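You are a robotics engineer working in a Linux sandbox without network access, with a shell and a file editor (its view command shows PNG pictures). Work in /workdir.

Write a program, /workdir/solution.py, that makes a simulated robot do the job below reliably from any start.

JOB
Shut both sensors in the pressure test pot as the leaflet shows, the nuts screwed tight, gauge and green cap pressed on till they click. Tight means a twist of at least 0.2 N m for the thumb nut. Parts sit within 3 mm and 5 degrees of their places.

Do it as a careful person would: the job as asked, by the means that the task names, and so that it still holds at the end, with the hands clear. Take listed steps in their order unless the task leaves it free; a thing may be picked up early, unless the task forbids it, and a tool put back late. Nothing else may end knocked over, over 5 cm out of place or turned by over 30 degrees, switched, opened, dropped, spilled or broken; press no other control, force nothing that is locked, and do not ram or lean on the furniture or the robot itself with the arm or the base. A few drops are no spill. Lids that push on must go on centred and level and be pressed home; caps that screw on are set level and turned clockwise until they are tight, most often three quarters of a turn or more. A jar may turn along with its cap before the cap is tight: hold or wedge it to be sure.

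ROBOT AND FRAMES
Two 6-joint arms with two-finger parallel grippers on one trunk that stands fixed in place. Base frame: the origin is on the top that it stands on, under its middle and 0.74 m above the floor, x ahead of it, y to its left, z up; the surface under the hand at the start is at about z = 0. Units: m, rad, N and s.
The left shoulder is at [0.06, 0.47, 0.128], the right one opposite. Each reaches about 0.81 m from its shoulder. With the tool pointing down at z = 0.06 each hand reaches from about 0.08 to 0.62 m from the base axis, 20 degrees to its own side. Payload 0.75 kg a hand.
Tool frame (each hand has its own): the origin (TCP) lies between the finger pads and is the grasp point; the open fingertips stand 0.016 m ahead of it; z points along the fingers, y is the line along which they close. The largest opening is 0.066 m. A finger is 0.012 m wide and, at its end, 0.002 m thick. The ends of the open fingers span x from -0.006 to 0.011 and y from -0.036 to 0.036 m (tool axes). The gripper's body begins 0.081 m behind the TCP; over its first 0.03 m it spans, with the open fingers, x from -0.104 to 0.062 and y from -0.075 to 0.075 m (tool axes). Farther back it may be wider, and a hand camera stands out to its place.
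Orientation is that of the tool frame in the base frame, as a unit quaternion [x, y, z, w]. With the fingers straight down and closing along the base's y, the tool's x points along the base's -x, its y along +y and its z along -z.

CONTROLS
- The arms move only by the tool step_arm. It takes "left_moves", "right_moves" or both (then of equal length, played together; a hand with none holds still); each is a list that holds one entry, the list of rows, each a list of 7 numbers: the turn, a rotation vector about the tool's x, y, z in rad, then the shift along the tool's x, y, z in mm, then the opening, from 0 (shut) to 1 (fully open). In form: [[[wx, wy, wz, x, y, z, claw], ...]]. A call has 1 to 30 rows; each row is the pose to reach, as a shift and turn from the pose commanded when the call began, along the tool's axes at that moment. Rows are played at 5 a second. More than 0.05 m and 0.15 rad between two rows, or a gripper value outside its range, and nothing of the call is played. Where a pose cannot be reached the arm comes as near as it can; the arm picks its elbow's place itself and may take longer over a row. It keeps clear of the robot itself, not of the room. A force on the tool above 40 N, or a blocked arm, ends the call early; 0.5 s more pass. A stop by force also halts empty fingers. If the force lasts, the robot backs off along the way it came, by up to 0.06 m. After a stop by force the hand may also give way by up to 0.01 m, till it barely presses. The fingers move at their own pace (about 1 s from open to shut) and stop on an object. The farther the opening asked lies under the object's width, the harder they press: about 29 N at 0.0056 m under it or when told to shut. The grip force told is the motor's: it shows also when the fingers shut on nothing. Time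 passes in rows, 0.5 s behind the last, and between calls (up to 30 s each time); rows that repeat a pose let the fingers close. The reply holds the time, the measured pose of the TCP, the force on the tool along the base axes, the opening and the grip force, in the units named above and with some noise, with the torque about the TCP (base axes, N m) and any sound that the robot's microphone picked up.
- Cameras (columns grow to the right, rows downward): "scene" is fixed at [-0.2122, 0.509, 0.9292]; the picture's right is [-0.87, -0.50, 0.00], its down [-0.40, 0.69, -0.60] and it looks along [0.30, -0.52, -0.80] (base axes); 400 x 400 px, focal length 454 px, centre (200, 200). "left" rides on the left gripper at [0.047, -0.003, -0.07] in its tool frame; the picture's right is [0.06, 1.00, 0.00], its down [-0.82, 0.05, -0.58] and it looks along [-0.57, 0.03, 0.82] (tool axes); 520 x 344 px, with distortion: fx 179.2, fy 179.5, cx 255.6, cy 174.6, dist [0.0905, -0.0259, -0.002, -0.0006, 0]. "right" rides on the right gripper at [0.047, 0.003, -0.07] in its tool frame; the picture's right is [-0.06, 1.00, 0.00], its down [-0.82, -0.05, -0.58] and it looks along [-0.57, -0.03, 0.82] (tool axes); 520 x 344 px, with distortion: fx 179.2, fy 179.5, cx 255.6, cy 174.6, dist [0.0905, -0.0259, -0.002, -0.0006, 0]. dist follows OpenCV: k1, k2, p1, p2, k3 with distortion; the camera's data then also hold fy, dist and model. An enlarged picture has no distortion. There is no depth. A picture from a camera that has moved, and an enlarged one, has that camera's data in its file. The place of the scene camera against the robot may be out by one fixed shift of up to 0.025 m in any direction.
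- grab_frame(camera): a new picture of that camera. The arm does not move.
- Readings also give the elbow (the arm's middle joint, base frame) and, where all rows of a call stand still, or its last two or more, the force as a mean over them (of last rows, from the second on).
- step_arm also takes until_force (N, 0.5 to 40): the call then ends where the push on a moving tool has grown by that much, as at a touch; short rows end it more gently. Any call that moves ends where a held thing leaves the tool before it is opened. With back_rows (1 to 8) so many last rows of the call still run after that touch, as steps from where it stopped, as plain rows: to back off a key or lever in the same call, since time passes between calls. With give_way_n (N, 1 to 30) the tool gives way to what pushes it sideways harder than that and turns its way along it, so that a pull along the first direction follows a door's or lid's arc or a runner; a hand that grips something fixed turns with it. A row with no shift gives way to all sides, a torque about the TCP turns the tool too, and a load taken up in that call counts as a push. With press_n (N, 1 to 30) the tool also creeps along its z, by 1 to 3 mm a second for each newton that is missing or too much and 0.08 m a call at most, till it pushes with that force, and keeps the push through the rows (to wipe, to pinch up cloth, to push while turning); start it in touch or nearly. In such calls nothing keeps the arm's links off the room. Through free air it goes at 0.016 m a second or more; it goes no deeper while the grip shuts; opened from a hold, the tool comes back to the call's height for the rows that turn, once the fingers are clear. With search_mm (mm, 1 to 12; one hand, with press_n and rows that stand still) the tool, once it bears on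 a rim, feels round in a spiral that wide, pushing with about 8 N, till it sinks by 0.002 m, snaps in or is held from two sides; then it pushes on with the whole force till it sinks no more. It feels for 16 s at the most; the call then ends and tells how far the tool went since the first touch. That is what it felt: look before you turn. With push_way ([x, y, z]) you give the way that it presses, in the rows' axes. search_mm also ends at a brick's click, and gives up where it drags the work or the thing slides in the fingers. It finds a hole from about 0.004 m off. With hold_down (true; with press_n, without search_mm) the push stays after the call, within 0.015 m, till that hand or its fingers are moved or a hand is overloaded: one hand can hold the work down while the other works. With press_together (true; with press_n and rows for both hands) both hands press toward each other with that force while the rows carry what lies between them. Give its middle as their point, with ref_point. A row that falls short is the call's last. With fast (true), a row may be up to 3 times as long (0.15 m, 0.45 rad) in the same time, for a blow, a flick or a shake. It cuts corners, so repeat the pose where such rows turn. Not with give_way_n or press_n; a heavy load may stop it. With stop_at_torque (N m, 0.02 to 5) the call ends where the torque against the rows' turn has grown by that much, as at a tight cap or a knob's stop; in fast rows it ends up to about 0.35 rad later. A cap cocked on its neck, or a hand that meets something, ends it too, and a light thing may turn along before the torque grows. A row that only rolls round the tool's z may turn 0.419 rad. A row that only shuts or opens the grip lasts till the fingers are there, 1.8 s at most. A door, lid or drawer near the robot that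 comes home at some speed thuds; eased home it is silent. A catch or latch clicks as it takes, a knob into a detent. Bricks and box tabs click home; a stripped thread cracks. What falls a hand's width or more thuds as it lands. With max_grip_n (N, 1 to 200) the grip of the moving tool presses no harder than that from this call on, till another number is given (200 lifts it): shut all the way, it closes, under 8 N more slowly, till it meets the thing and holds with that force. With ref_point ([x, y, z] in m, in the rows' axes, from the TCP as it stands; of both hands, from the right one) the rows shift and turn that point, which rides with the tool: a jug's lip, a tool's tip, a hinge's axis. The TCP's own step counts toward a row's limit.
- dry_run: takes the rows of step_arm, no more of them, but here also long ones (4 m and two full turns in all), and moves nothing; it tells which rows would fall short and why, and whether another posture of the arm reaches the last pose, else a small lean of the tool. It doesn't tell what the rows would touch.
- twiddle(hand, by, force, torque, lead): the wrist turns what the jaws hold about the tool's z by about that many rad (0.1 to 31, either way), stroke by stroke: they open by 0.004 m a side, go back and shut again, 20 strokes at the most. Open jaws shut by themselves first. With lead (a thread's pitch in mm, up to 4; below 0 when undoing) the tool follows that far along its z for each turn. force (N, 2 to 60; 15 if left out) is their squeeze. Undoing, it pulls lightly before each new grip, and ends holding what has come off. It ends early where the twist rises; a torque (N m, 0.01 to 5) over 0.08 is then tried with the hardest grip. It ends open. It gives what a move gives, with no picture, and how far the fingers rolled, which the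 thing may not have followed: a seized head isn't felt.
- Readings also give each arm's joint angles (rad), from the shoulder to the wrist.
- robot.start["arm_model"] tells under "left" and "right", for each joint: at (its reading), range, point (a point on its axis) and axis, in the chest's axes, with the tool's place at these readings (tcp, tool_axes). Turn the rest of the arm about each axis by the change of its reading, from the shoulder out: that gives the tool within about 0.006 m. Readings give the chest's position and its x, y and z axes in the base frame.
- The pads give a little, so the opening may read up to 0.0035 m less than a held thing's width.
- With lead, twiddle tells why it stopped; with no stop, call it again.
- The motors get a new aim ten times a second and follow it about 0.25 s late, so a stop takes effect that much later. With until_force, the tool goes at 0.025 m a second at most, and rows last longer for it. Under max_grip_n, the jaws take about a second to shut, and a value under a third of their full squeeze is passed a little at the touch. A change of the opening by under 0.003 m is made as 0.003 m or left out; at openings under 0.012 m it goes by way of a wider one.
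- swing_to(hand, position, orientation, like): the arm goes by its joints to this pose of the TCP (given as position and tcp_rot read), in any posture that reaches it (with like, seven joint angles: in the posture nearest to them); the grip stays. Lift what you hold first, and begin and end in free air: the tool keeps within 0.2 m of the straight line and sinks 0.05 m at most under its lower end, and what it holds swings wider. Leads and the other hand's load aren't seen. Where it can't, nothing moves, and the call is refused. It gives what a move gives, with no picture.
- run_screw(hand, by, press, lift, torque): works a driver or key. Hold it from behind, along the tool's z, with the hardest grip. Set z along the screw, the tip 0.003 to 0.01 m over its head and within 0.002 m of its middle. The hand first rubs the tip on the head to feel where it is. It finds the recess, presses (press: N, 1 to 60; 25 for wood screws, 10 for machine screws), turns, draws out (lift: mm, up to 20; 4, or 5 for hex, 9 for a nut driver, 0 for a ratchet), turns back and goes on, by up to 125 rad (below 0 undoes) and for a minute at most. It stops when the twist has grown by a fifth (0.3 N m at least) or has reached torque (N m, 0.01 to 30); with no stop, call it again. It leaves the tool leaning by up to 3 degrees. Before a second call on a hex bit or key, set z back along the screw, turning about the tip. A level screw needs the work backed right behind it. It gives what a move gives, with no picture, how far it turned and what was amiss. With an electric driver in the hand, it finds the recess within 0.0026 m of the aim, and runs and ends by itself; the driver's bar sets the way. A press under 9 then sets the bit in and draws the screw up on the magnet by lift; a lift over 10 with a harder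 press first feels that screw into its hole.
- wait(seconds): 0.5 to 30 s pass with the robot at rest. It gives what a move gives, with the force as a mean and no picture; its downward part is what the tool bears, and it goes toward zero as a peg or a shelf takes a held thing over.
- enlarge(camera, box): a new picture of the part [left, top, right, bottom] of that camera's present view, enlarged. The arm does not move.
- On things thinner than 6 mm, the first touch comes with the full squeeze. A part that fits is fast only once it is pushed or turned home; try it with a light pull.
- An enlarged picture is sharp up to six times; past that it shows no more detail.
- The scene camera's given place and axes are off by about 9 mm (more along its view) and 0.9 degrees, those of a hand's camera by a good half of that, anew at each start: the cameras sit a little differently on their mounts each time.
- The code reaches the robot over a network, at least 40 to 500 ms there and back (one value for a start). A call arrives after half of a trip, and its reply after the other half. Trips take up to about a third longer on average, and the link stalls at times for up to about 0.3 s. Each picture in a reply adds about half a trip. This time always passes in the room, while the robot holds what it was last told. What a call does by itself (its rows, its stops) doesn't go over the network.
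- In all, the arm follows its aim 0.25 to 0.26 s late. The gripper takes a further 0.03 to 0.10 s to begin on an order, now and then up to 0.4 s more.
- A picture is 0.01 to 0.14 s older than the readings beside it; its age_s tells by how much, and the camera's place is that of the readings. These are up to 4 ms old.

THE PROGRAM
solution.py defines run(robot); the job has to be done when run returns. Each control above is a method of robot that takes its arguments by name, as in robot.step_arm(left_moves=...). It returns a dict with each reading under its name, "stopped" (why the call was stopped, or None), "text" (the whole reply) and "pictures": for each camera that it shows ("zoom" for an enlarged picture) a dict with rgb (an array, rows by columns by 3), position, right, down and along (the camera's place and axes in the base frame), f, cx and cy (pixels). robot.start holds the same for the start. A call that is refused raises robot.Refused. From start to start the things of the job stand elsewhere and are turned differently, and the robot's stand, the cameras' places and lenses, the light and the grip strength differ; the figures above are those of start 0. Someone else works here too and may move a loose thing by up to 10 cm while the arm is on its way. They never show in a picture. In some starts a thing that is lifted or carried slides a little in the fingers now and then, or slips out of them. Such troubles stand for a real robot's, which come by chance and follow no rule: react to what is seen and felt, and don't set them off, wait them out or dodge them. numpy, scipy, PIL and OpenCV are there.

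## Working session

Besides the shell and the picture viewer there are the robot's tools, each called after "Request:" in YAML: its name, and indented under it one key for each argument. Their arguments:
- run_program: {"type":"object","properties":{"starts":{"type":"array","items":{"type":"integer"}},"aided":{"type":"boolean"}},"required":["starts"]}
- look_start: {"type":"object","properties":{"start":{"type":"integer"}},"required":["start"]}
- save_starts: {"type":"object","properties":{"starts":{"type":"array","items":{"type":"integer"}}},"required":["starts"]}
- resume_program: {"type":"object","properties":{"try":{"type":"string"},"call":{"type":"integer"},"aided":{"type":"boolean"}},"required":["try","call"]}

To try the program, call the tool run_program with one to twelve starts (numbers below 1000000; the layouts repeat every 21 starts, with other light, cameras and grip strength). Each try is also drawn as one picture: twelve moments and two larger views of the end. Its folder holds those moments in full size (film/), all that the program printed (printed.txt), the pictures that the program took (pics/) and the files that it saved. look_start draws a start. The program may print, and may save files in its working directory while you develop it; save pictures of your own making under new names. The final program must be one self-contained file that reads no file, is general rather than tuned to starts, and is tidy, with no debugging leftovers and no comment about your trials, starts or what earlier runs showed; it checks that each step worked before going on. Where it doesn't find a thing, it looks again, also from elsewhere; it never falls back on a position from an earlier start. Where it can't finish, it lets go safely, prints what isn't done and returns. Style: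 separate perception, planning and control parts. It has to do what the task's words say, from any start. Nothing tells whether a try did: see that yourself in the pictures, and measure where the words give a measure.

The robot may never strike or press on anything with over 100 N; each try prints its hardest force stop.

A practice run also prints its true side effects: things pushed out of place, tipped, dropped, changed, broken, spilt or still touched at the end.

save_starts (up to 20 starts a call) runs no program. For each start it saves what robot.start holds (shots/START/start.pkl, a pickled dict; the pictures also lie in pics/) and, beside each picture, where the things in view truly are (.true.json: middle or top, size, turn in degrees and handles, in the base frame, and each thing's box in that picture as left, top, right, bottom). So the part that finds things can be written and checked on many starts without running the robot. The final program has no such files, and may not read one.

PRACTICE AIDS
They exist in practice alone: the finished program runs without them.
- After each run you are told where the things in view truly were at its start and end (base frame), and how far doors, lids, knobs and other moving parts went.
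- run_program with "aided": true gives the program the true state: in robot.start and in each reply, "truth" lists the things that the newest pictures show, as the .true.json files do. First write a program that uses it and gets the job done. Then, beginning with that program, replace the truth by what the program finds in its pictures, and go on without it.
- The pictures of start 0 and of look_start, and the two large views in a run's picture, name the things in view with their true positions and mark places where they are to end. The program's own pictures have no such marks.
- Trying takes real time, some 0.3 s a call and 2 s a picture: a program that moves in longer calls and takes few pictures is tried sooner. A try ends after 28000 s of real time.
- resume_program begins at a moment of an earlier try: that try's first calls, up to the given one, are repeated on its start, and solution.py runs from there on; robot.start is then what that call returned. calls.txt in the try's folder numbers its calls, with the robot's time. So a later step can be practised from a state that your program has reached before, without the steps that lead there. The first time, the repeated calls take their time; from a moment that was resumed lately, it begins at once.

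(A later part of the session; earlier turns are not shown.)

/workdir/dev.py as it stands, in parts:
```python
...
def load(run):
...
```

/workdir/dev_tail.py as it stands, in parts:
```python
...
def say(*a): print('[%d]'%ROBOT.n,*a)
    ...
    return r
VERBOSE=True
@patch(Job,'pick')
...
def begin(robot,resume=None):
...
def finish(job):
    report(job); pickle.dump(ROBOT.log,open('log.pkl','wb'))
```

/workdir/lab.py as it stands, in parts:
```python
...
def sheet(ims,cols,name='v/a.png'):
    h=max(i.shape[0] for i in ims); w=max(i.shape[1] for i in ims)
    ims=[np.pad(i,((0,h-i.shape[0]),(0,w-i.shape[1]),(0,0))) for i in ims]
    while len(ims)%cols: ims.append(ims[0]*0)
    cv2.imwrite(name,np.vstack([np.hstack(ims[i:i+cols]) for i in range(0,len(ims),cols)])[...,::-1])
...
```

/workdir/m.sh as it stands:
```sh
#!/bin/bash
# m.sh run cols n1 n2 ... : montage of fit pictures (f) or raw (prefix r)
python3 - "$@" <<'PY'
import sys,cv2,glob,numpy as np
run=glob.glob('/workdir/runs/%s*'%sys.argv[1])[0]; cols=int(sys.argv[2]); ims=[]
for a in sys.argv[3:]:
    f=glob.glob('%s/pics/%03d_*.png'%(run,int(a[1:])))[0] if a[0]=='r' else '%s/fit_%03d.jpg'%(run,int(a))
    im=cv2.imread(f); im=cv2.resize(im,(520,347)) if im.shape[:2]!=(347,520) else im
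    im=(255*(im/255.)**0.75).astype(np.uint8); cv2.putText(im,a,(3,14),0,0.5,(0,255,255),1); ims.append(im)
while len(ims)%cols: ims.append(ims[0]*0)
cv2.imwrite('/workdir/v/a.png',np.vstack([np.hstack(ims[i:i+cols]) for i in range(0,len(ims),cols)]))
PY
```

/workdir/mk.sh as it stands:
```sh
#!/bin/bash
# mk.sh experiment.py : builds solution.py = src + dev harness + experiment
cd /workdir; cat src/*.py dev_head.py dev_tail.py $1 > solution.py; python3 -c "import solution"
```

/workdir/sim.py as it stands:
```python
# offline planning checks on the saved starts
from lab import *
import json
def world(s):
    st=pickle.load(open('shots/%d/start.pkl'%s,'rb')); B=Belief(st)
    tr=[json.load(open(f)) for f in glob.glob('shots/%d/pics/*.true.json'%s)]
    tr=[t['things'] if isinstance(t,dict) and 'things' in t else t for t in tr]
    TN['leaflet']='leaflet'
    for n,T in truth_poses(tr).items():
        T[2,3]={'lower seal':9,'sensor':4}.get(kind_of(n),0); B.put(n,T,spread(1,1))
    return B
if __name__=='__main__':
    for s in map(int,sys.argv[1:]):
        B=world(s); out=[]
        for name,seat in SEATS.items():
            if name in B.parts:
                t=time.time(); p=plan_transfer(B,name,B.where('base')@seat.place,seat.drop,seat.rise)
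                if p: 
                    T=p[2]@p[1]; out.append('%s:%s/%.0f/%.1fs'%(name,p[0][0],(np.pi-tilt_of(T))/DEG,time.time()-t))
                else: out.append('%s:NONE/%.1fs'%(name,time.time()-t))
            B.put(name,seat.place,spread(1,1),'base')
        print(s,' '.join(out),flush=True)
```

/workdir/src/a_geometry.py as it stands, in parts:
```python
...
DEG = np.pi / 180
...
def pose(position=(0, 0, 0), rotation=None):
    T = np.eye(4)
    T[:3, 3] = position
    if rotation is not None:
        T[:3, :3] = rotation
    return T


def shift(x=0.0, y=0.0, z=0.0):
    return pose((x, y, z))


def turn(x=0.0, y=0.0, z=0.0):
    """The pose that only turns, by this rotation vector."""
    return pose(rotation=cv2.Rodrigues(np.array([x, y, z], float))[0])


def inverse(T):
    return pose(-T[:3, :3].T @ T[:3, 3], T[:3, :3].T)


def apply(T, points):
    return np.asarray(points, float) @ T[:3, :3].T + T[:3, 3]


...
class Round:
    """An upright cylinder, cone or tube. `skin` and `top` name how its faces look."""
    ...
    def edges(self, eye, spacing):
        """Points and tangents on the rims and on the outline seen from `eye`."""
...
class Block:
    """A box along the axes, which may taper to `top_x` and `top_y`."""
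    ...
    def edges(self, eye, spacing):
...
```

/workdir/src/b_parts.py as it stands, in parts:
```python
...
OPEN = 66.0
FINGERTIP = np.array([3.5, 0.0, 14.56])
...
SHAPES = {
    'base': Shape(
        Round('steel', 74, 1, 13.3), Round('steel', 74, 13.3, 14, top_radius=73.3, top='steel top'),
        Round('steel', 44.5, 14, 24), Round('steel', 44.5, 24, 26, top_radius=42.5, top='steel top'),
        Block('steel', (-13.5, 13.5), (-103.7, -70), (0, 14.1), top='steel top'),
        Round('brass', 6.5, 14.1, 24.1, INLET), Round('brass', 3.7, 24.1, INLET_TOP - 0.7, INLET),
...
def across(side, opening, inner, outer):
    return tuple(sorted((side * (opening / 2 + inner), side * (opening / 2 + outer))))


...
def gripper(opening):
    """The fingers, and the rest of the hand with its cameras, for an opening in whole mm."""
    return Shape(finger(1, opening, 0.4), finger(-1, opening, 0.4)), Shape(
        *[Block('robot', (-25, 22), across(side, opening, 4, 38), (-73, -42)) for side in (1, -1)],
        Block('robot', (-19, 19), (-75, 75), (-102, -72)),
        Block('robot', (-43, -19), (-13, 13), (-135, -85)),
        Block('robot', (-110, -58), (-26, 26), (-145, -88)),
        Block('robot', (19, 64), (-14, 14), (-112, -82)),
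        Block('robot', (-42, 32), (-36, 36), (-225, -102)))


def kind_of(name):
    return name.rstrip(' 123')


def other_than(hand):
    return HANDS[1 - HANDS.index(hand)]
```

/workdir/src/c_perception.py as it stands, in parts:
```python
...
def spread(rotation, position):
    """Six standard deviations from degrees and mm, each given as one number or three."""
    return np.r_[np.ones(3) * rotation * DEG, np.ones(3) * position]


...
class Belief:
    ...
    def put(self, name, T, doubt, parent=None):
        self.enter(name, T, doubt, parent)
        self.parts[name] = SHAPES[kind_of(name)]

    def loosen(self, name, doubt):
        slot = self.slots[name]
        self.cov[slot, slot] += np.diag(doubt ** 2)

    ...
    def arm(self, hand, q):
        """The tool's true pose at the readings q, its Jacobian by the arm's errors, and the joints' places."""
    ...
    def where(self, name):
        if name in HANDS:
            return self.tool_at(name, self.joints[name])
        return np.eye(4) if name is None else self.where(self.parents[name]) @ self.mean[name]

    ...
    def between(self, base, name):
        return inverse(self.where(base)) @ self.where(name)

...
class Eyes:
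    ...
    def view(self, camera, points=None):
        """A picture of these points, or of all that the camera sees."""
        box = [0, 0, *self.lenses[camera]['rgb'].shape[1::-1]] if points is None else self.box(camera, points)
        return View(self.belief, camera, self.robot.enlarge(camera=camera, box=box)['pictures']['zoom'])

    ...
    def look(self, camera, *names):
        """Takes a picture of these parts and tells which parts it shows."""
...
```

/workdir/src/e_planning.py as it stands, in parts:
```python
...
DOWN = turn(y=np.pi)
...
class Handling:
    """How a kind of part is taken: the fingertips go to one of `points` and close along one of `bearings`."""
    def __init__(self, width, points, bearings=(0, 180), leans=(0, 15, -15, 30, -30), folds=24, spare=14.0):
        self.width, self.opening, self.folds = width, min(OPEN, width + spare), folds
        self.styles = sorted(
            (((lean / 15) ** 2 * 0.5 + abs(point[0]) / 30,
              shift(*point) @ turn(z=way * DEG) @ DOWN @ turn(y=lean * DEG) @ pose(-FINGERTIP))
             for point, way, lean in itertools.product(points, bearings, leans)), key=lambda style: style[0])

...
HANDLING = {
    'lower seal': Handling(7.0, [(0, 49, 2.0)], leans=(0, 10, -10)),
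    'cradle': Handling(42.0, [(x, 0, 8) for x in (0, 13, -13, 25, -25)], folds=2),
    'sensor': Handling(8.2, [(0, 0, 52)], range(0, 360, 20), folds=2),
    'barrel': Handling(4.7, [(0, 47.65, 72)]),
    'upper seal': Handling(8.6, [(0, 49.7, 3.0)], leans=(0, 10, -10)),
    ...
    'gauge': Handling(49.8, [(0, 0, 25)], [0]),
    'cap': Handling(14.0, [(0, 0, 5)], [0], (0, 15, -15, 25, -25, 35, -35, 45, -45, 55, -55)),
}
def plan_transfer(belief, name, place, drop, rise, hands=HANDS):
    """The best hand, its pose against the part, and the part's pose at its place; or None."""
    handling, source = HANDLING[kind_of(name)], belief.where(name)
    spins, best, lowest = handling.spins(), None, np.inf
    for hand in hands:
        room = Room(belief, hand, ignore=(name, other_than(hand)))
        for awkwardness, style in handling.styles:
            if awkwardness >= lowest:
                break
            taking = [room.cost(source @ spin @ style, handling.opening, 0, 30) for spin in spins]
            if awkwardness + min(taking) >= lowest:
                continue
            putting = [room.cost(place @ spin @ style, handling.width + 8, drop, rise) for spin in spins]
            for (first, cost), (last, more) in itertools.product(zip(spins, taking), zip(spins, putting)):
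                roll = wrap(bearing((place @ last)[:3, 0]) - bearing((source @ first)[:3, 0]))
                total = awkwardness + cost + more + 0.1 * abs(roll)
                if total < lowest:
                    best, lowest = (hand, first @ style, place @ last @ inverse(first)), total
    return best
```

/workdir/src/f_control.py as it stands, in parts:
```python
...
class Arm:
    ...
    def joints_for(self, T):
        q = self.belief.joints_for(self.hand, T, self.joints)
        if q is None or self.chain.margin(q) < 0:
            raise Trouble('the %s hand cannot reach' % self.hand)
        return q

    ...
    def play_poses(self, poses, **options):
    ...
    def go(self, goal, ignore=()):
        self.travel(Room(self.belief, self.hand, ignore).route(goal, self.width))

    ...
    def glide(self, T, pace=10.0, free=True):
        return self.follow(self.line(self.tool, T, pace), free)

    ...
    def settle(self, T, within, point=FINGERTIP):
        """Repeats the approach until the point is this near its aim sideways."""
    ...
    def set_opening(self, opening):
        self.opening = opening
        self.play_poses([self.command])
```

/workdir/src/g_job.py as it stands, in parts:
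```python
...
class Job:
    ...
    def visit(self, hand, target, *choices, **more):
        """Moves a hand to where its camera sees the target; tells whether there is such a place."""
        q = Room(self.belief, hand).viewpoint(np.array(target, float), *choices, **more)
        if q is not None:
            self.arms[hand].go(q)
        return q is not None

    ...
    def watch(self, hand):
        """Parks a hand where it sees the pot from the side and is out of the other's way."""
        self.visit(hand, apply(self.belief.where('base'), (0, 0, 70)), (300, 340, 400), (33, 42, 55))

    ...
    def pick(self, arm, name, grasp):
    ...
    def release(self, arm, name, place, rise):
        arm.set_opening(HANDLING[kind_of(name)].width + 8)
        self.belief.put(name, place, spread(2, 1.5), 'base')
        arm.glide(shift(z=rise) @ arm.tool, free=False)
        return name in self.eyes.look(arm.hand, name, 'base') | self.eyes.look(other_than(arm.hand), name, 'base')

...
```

View /workdir/v/a.png

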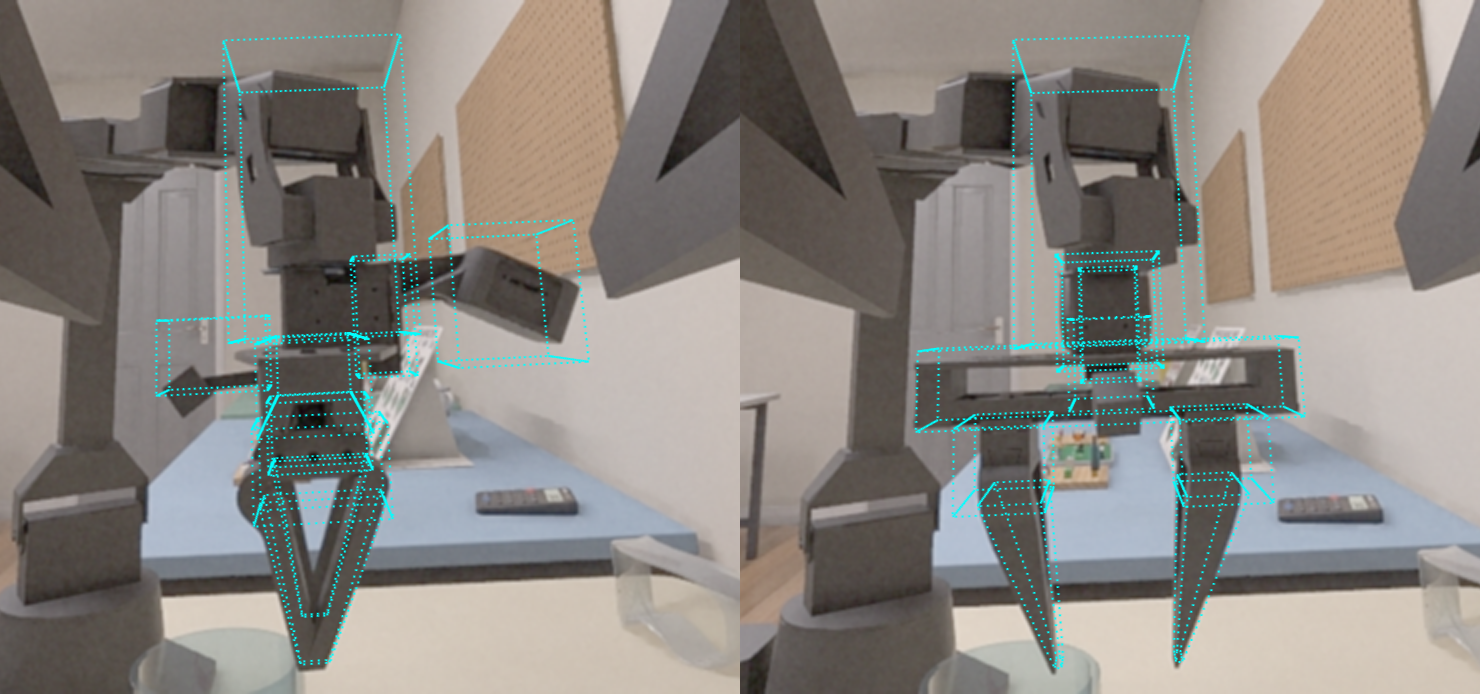

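```bash
cd /workdir && python3 - <<'EOF'
p='src/b_parts.py'; s=open(p).read()
s=s.replace("Block('robot', (-25, 22), across(side, opening, 4, 38), (-73, -42))","Block('robot', (-25, 27), across(side, opening, 4, 30), (-73, -40))")
s=s.replace("        Block('robot', (19, 64), (-14, 14), (-112, -82)),\n","        Block('robot', (19, 63), (-12, 12), (-97, -76)),\n")
s=s.replace("Block('robot', (-42, 32), (-36, 36), (-225, -102))","Round('robot', 42, -225, -102)")
open(p,'w').write(s)
p='src/e_planning.py'; s=open(p).read()
s=s.replace("Handling(42.0, [(x, 0, 8) for x in (0, 13, -13, 25, -25)], folds=2)","Handling(4.5, [(x, y, 11) for x in (0, 6, -6) for y in (18.75, -18.75)], leans=(0, 15, -15),\n                       folds=2, spare=7.5)")
s=s.replace("Handling(14.0, [(0, 0, 5)], [0], (0, 15, -15, 25, -25, 35, -35, 45, -45, 55, -55))","Handling(14.0, [(0, 0, 7)], [0], (0, 15, -15, 25, -25, 35, -35, 45, -45, 55, -55, 62, -62))")
s=s.replace("self.width, self.opening, self.folds = width, min(OPEN, width + spare), folds","self.width, self.folds = width, folds\n        self.opening, self.loose = min(OPEN, width + spare), width + min(spare, 8.0)")
s=s.replace("handling.width + 8, drop","handling.loose, drop")
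open(p,'w').write(s)
p='src/g_job.py'; s=open(p).read()
s=s.replace("HANDLING[kind_of(name)].width + 8","HANDLING[kind_of(name)].loose")
open(p,'w').write(s)
EOF
python3 sim.py 0 15 | cut -c1-250
cat > x.py <<'EOF'
def run(robot):
    job=begin(robot,'/workdir/runs/018_start0/cp_survey.pkl'); B=job.belief; shots=[]
    try:
        for name in ('cradle','upper seal','nut 1','cap','gauge','sensor 2','lid'):
            src=B.where(name); hand='left' if src[1,3]>0 else 'right'; side=np.sign(src[1,3]); o=other_than(hand)
            _,grasp,_=plan_transfer(B,name,src,0,30,[hand]); arm=job.arms[hand]
            if not shots or shots[-1][0]!=hand: job.watch(o)
            job.pick(arm,name,grasp); back=arm.joints
            for lean in (25,80):
                T=shift(230,side*110,230)@turn(z=-side*90*DEG)@DOWN@turn(y=-lean*DEG)
                arm.go(B.joints_for(hand,T))
                if lean==25 and (not shots or shots[-1][0]!=hand): job.visit(o,(230,side*90,215),(230,270),(0,10),heading=side*90*DEG,turns=[0])
                job.eyes.look(hand,name)
                v=job.eyes.view(o,apply(B.where(name),np.vstack([B.parts[name].points,[[0,0,-5]]])))
                shots.append((hand,name,v.colour,v.f,v.centre,B.between(o+' camera',name)))
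            arm.go(back)
            T=src@inverse(B.mean[name]); arm.settle(shift(z=17)@T,0.8); arm.glide(T,4,free=False); arm.set_opening(HANDLING[kind_of(name)].loose)
            B.put(name,src,spread((.2,.2,4),(2,2,.4))); arm.glide(shift(z=40)@arm.tool,free=False); job.eyes.look(hand,name)
    except Exception: traceback.print_exc(file=__import__('sys').stdout)
    pickle.dump(shots,open('under.pkl','wb'))
    finish(job)
EOF
./mk.sh x.py
```

```text
0 lower seal:l/10/2.4s cradle:l/15/0.8s sensor 1:r/0/0.7s sensor 2:r/15/1.7s barrel:l/0/0.7s upper seal:l/0/1.2s lid:r/0/0.2s nut 1:r/0/0.3s nut 2:r/0/0.3s nut 3:r/0/0.3s gauge:r/0/0.3s
15 lower seal:l/10/1.7s cradle:l/15/0.7s sensor 1:r/15/2.1s sensor 2:r/15/2.1s barrel:l/0/0.8s upper seal:l/0/1.3s lid:r/0/0.2s nut 1:r/0/0.3s nut 2:NONE/0.3s nut 3:r/0/0.3s gauge:r/0/0.5s cap:NONE/2.7s
```

Request:
resume_program:
  try: "018_start0"
  call: 20
  aided: true

```text
start 0: the program ran to its end; ended at 122 s after 35 calls; force stops 0; side effects: none; picture: runs/019_start0/film.png
truly, at the start (base frame, m): test pot base middle [0.195, -0.022, 0.065], turned -90.0 degrees; lower seal middle [0.031, 0.144, 0.012], turned -80.0 degrees; sensor cradle middle [-0.01, 0.258, 0.01], turned -88.0 degrees; finished sensor middle [0.041, -0.19, 0.038], turned -68.0 degrees; finished sensor middle [0.072, -0.177, 0.038], turned -68.0 degrees; clear barrel middle [0.189, 0.306, 0.045], turned -89.0 degrees; upper seal middle [0.254, 0.171, 0.004], turned -85.0 degrees; pot lid middle [0.273, -0.213, 0.018], turned -80.0 degrees; thumb nut middle [0.216, -0.366, 0.008], turned -96.0 degrees; thumb nut middle [0.164, -0.373, 0.008], turned -81.0 degrees; thumb nut middle [0.292, -0.349, 0.008], turned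 -85.0 degrees; pressure gauge middle [0.085, -0.254, 0.027], turned -68.0 degrees; safety goggles middle [0.6, 0.54, 0.037], turned -76.0 degrees; sensor holder middle [0.068, -0.212, 0.008], turned -68.0 degrees; leaflet middle [0.499, -0.048, 0.133], turned -98.0 degrees
truly, at the end (base frame, m): test pot base middle [0.195, -0.022, 0.065], turned -90.0 degrees; lower seal middle [0.031, 0.144, 0.012], turned -80.0 degrees; sensor cradle middle [-0.009, 0.256, 0.01], turned -88.0 degrees; finished sensor middle [0.041, -0.19, 0.038], turned -68.0 degrees; finished sensor middle [0.072, -0.177, 0.038], turned -68.0 degrees; clear barrel middle [0.189, 0.306, 0.045], turned -89.0 degrees; upper seal middle [0.251, 0.172, 0.004], turned -83.0 degrees; pot lid middle [0.273, -0.213, 0.018], turned -80.0 degrees; thumb nut middle [0.216, -0.366, 0.008], turned -96.0 degrees; thumb nut middle [0.164, -0.373, 0.008], turned -81.0 degrees; thumb nut middle [0.292, -0.349, 0.008], turned -85.0 degrees; pressure gauge middle [0.085, -0.254, 0.027], turned -68.0 degrees; seal rest middle [0.031, 0.144, 0.005], turned -80.0 degrees; leaflet middle [0.499, -0.048, 0.133], turned -98.0 degrees; sensor holder middle [0.068, -0.212, 0.008], turned -68.0 degrees
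[21] pick cradle left at [  9.36 255.67  25.59] lean 0 q [ 1.79 -0.2   2.53  0.04  0.81  0.24]
[23] look left cradle:310/0.99/23
[25] settle 3.0 True tries 1 [-0.27 -0.67  0.28] 0.31 deg
[26] look left cradle:315/0.97/3
[28] settle 1.0 True tries 1 [-0.55 -0.55 -0.38] 0.31 deg
[31] look left cradle:262/0.94/2
[31] held: width 3.4 vs plan [ 0.34  0.03 -0.05 -1.42  0.05  0.27] sd [0.22 0.13 0.12 0.11 0.12 0.2 ]
[34] look left cradle:254/0.88/2
[37] look left cradle:273/0.77/0
[41] settle 0.8 True tries 2 [0.16 0.45 0.46] 0.13 deg
[45] look left cradle:292/0.96/5
[45] pick upper seal left at [208.67 151.27  16.88] lean 0 q [ 1.12  0.2   2.05  0.05  0.88 -0.12]
[47] look left upper seal:224/0.96/11
[49] settle 3.0 True tries 1 [ 0.27 -0.73 -0.02] 0.14 deg
[50] look left upper seal:212/0.89/2
[52] settle 1.0 True tries 1 [ 0.81 -0.02 -0.14] 0.12 deg
  [54] STOPPED stopped in row 7 (left hand): the held thing left the tool; the commanded pose is now the measured one
[55] look left !upper seal:160/0.29/20
Traceback (most recent call last):
  File "solution.py", line 1442, in run
    job.pick(arm,name,grasp); back=arm.joints
    ~~~~~~~~^^^^^^^^^^^^^^^^
  File "solution.py", line 1345, in <lambda>
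    setattr(cls,name,lambda self,*a,**k: fn(orig,self,*a,**k))
                                         ~~^^^^^^^^^^^^^^^^^^
  File "solution.py", line 1398, in _
    orig(self,arm,name,grasp)
    ~~~~^^^^^^^^^^^^^^^^^^^^^
  File "solution.py", line 1277, in pick
    raise Trouble('the %s is not in the hand' % name)
<run_path>.Trouble: the upper seal is not in the hand
  base [ 0.1  0.3 -0.1]  lower seal [-0.3  0.4  0.1]  cradle [-1.4  0.4  0.6]  sensor 1 [-0.3 -1.2  0.2]  sensor 2 [-0.1 -1.6  0.1]  barrel [ 0.1  0.3 -0.1]  upper seal [-0.3  0.3 27.6]  lid [ 0.2 -0.2 -0.4]  nut 1 [ 0.3 -1.3  0.2]  nut 2 [ 0.3 -1.3  0. ]  nut 3 [ 0.5 -1.3 -0.1]  gauge [ -2.8 -13.   -4.7]  holder [-0.7 -0.3  0.3]  leaflet [-2.5  0.1  0. ]
   left [ 0.82  0.58  0.19 -2.31 -0.34  1.45  0.    0.07 -0.17 -0.19 -0.18  0.  ] cam [ 0.2   0.05  0.23 -6.08 -1.51  1.78] fr [-1.01 -1.65  0.24  2.08 -1.5  -0.94] [1.1  0.83 0.94 0.82 1.04 0.85]
   right [ 1.16  0.86 -0.27 -2.73 -0.35  0.11  0.    0.04 -0.12 -0.12 -0.11 -0.  ] cam [ 0.16 -0.03 -0.49  3.75  1.15 -5.07] fr [-0.77  6.85  1.24  5.94  0.8  -2.49] [0.94 1.08 1.24 0.99 1.   1.18]
```

```bash
cd /workdir && ./m.sh 019 3 47 50 55 && python3 -c "
import pickle
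for n,k,kw,r in pickle.load(open('runs/019_start0/log.pkl','rb'))[-6:]:
    print(n,k,{a:r.get(a) for a in ('left_position','left_gripper_width','left_grasp_force','left_contact_force')})
"
cat > t11.py <<'EOF'
from lab import *
ims=[]
for h,name,col,f,c,A in pickle.load(open(sys.argv[1],'rb')):
    im=(255*(np.clip(col,0,255)/255)**0.6).astype(np.uint8); eye=inverse(A)[:3,3]
    P=apply(A,np.vstack([s.edges(eye,SHAPES[kind_of(name)].radius/12)[0] for s in SHAPES[kind_of(name)].solids])); px=P[:,:2]/P[:,2:]*f+c
    for p in px: cv2.circle(im,tuple(np.round(p*16).astype(int)),6,(0,255,255),-1,cv2.LINE_AA,4)
    im=np.ascontiguousarray(im[::-1,::-1]); cv2.putText(im,'%s %.3f mm/px'%(name,A[2,3]/f),(3,14),0,.5,(255,255,0)); ims.append(im)
sheet(ims,min(3,len(ims)),'v/b.png')
EOF
python3 t11.py runs/019_start0/under.pkl; python3 -c "
import cv2,numpy as np
a=cv2.imread('v/a.png'); b=cv2.imread('v/b.png'); b=np.pad(b,((0,0),(0,a.shape[1]-b.shape[1]),(0,0))); cv2.imwrite('v/a.png',np.vstack([a,b]))"
```

```text
50 enlarge {'left_position': None, 'left_gripper_width': None, 'left_grasp_force': None, 'left_contact_force': None}
51 step_arm {'left_position': [0.2064, 0.1497, 0.0299], 'left_gripper_width': 0.0226, 'left_grasp_force': 0.1, 'left_contact_force': [-0.9, 1.8, -0.3]}
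52 step_arm {'left_position': [0.2081, 0.1493, 0.021], 'left_gripper_width': 0.0226, 'left_grasp_force': 0.1, 'left_contact_force': [-2.2, 3.7, -1.1]}
53 step_arm {'left_position': [0.2081, 0.1491, 0.0211], 'left_gripper_width': 0.0075, 'left_grasp_force': 28.4, 'left_contact_force': [-0.2, 2.2, 0.2]}
54 step_arm {'left_position': [0.2077, 0.1499, 0.0496], 'left_gripper_width': 0.0, 'left_grasp_force': 22.5, 'left_contact_force': [0.0, 0.1, -1.3]}
55 enlarge {'left_position': None, 'left_gripper_width': None, 'left_grasp_force': None, 'left_contact_force': None}
```

View /workdir/v/a.png

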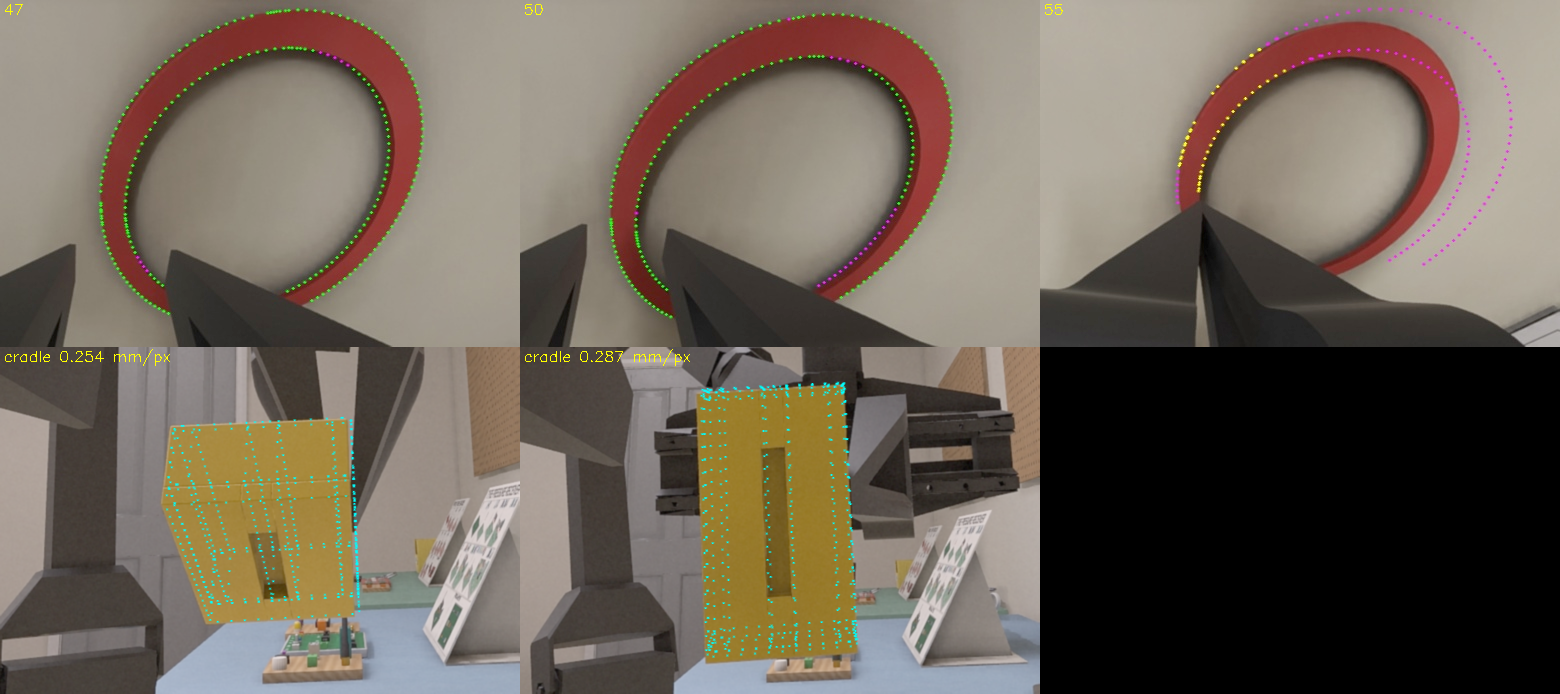

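```bash
cd /workdir
git add -A . >/dev/null 2>&1 </dev/null; printf 'runs/\nshots/\nv/\nstart0/\n*.pkl\n__pycache__/\n' > .gitignore; git rm -rq --cached runs shots v start0 '*.pkl' >/dev/null 2>&1; git -c user.name=x -c user.email=x@x commit -qm wip; du -sh .git
cat > x.py <<'EOF'
def run(robot):
    job=begin(robot,'/workdir/runs/018_start0/cp_survey.pkl'); B=job.belief; shots=[]
    try:
        name='upper seal'; arm=job.arms['left']; o='right'
        def style(z,side=0): 
            c=B.where(name)[:3,3]; return shift(c[0]-49.7,c[1],z)@turn(z=90*DEG)@DOWN@turn(x=side*DEG)@pose(-FINGERTIP)
        arm.opening=22; arm.go(B.joints_for('left',shift(z=50)@style(3))); job.eyes.look('left',name)
        print(job.visit(o,style(3)[:3,3]-(0,0,10),(330,380),(20,25),heading=105*DEG,turns=[0,-8,8]))
        def snap(tag):
            v=job.eyes.view(o,apply(arm.tool,[FINGERTIP])); shots.append((tag,v.colour))
        for z,side,force in ((3,0,200),(1,0,200),(5.5,0,200),(3,0,8),(2,6,200),(2,-6,200)):
            T=style(z,side); arm.glide(shift(z=8)@T); arm.settle(T,0.6); arm.opening=0
            arm.play_poses([arm.command],max_grip_n=force); w0=arm.width; arm.play_poses([arm.command]*8); w1=arm.width; snap('z%.1f s%d f%d'%(z,side,force))
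            ok=arm.glide(shift(z=12)@arm.tool,4); w2=arm.width; arm.play_poses([arm.command]*20); w3=arm.width; snap('up')
            say(z,side,force,'widths',w0,w1,w2,w3,arm.reply['left_grasp_force'])
            if w3>2: arm.glide(shift(z=-12)@arm.tool,4,free=False)
            arm.set_opening(22); arm.glide(shift(z=35)@T,free=False); B.loosen(name,spread((0,0,1),(5,5,0))); job.eyes.look('left',name)
    except Exception: traceback.print_exc(file=__import__('sys').stdout)
    pickle.dump(shots,open('under.pkl','wb'))
EOF
sed -i 's/^VERBOSE=True/VERBOSE=False/' dev_tail.py; ./mk.sh x.py
```

```text
bash: git: command not found
du: cannot access '.git': No such file or directory
```

Request:
resume_program:
  try: "018_start0"
  call: 20
  aided: true

```text
start 0: the program ran to its end; ended at 205 s after 79 calls; force stops 0; side effects: none; picture: runs/020_start0/film.png
truly, at the start (base frame, m): test pot base middle [0.195, -0.022, 0.065], turned -90.0 degrees; lower seal middle [0.031, 0.144, 0.012], turned -80.0 degrees; sensor cradle middle [-0.01, 0.258, 0.01], turned -88.0 degrees; finished sensor middle [0.041, -0.19, 0.038], turned -68.0 degrees; finished sensor middle [0.072, -0.177, 0.038], turned -68.0 degrees; clear barrel middle [0.189, 0.306, 0.045], turned -89.0 degrees; upper seal middle [0.254, 0.171, 0.004], turned -85.0 degrees; pot lid middle [0.273, -0.213, 0.018], turned -80.0 degrees; thumb nut middle [0.216, -0.366, 0.008], turned -96.0 degrees; thumb nut middle [0.164, -0.373, 0.008], turned -81.0 degrees; thumb nut middle [0.292, -0.349, 0.008], turned -85.0 degrees; pressure gauge middle [0.085, -0.254, 0.027], turned -68.0 degrees; safety goggles middle [0.6, 0.54, 0.037], turned -76.0 degrees; sensor holder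 middle [0.068, -0.212, 0.008], turned -68.0 degrees; leaflet middle [0.499, -0.048, 0.133], turned -98.0 degrees
truly, at the end (base frame, m): test pot base middle [0.195, -0.022, 0.065], turned -90.0 degrees; lower seal middle [0.031, 0.144, 0.012], turned -80.0 degrees; sensor cradle middle [-0.01, 0.258, 0.01], turned -88.0 degrees; finished sensor middle [0.041, -0.19, 0.038], turned -68.0 degrees; finished sensor middle [0.072, -0.177, 0.038], turned -68.0 degrees; clear barrel middle [0.189, 0.306, 0.045], turned -89.0 degrees; upper seal middle [0.251, 0.177, 0.004], turned -78.0 degrees; pot lid middle [0.273, -0.213, 0.018], turned -80.0 degrees; thumb nut middle [0.216, -0.366, 0.008], turned -96.0 degrees; thumb nut middle [0.164, -0.373, 0.008], turned -81.0 degrees; thumb nut middle [0.292, -0.349, 0.008], turned -85.0 degrees; pressure gauge middle [0.085, -0.254, 0.027], turned -68.0 degrees; seal rest middle [0.031, 0.144, 0.005], turned -80.0 degrees; leaflet middle [0.499, -0.048, 0.133], turned -98.0 degrees; sensor holder middle [0.068, -0.212, 0.008], turned -68.0 degrees
[23] look left upper seal:223/0.96/18
True
[32] 3 0 200 widths 7.3 7.3 7.3 7.3 28.1
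[36] look left upper seal:209/0.97/2
[44] 1 0 200 widths 6.8 6.8 6.8 6.8 29.1
[48] look left upper seal:208/0.99/1
[56] 5.5 0 200 widths 6.5 6.5 6.5 6.5 29.1
[60] look left upper seal:217/0.97/0
[69] 3 0 8 widths 7.3 7.3 7.3 7.3 13.1
[73] look left upper seal:217/0.97/0
[81] 2 6 200 widths 7.0 7.0 7.0 7.0 28.6
[85] look left upper seal:221/0.95/1
[95] 2 -6 200 widths 6.5 6.5 6.5 6.8 29.1
[99] look left upper seal:214/0.94/0
```

```bash
cd /workdir && cat > t12.py <<'EOF'
from lab import *
ims=[]
for tag,col in pickle.load(open(sys.argv[1],'rb')):
    im=(255*(np.clip(col,0,255)/255)**0.6).astype(np.uint8); im=np.ascontiguousarray(im[::-1,::-1][60:290,60:450]); cv2.putText(im,tag,(3,14),0,.5,(255,255,0)); ims.append(im)
sheet(ims,4)
EOF
python3 t12.py runs/020_start0/under.pkl
```

```text
(no output)
```

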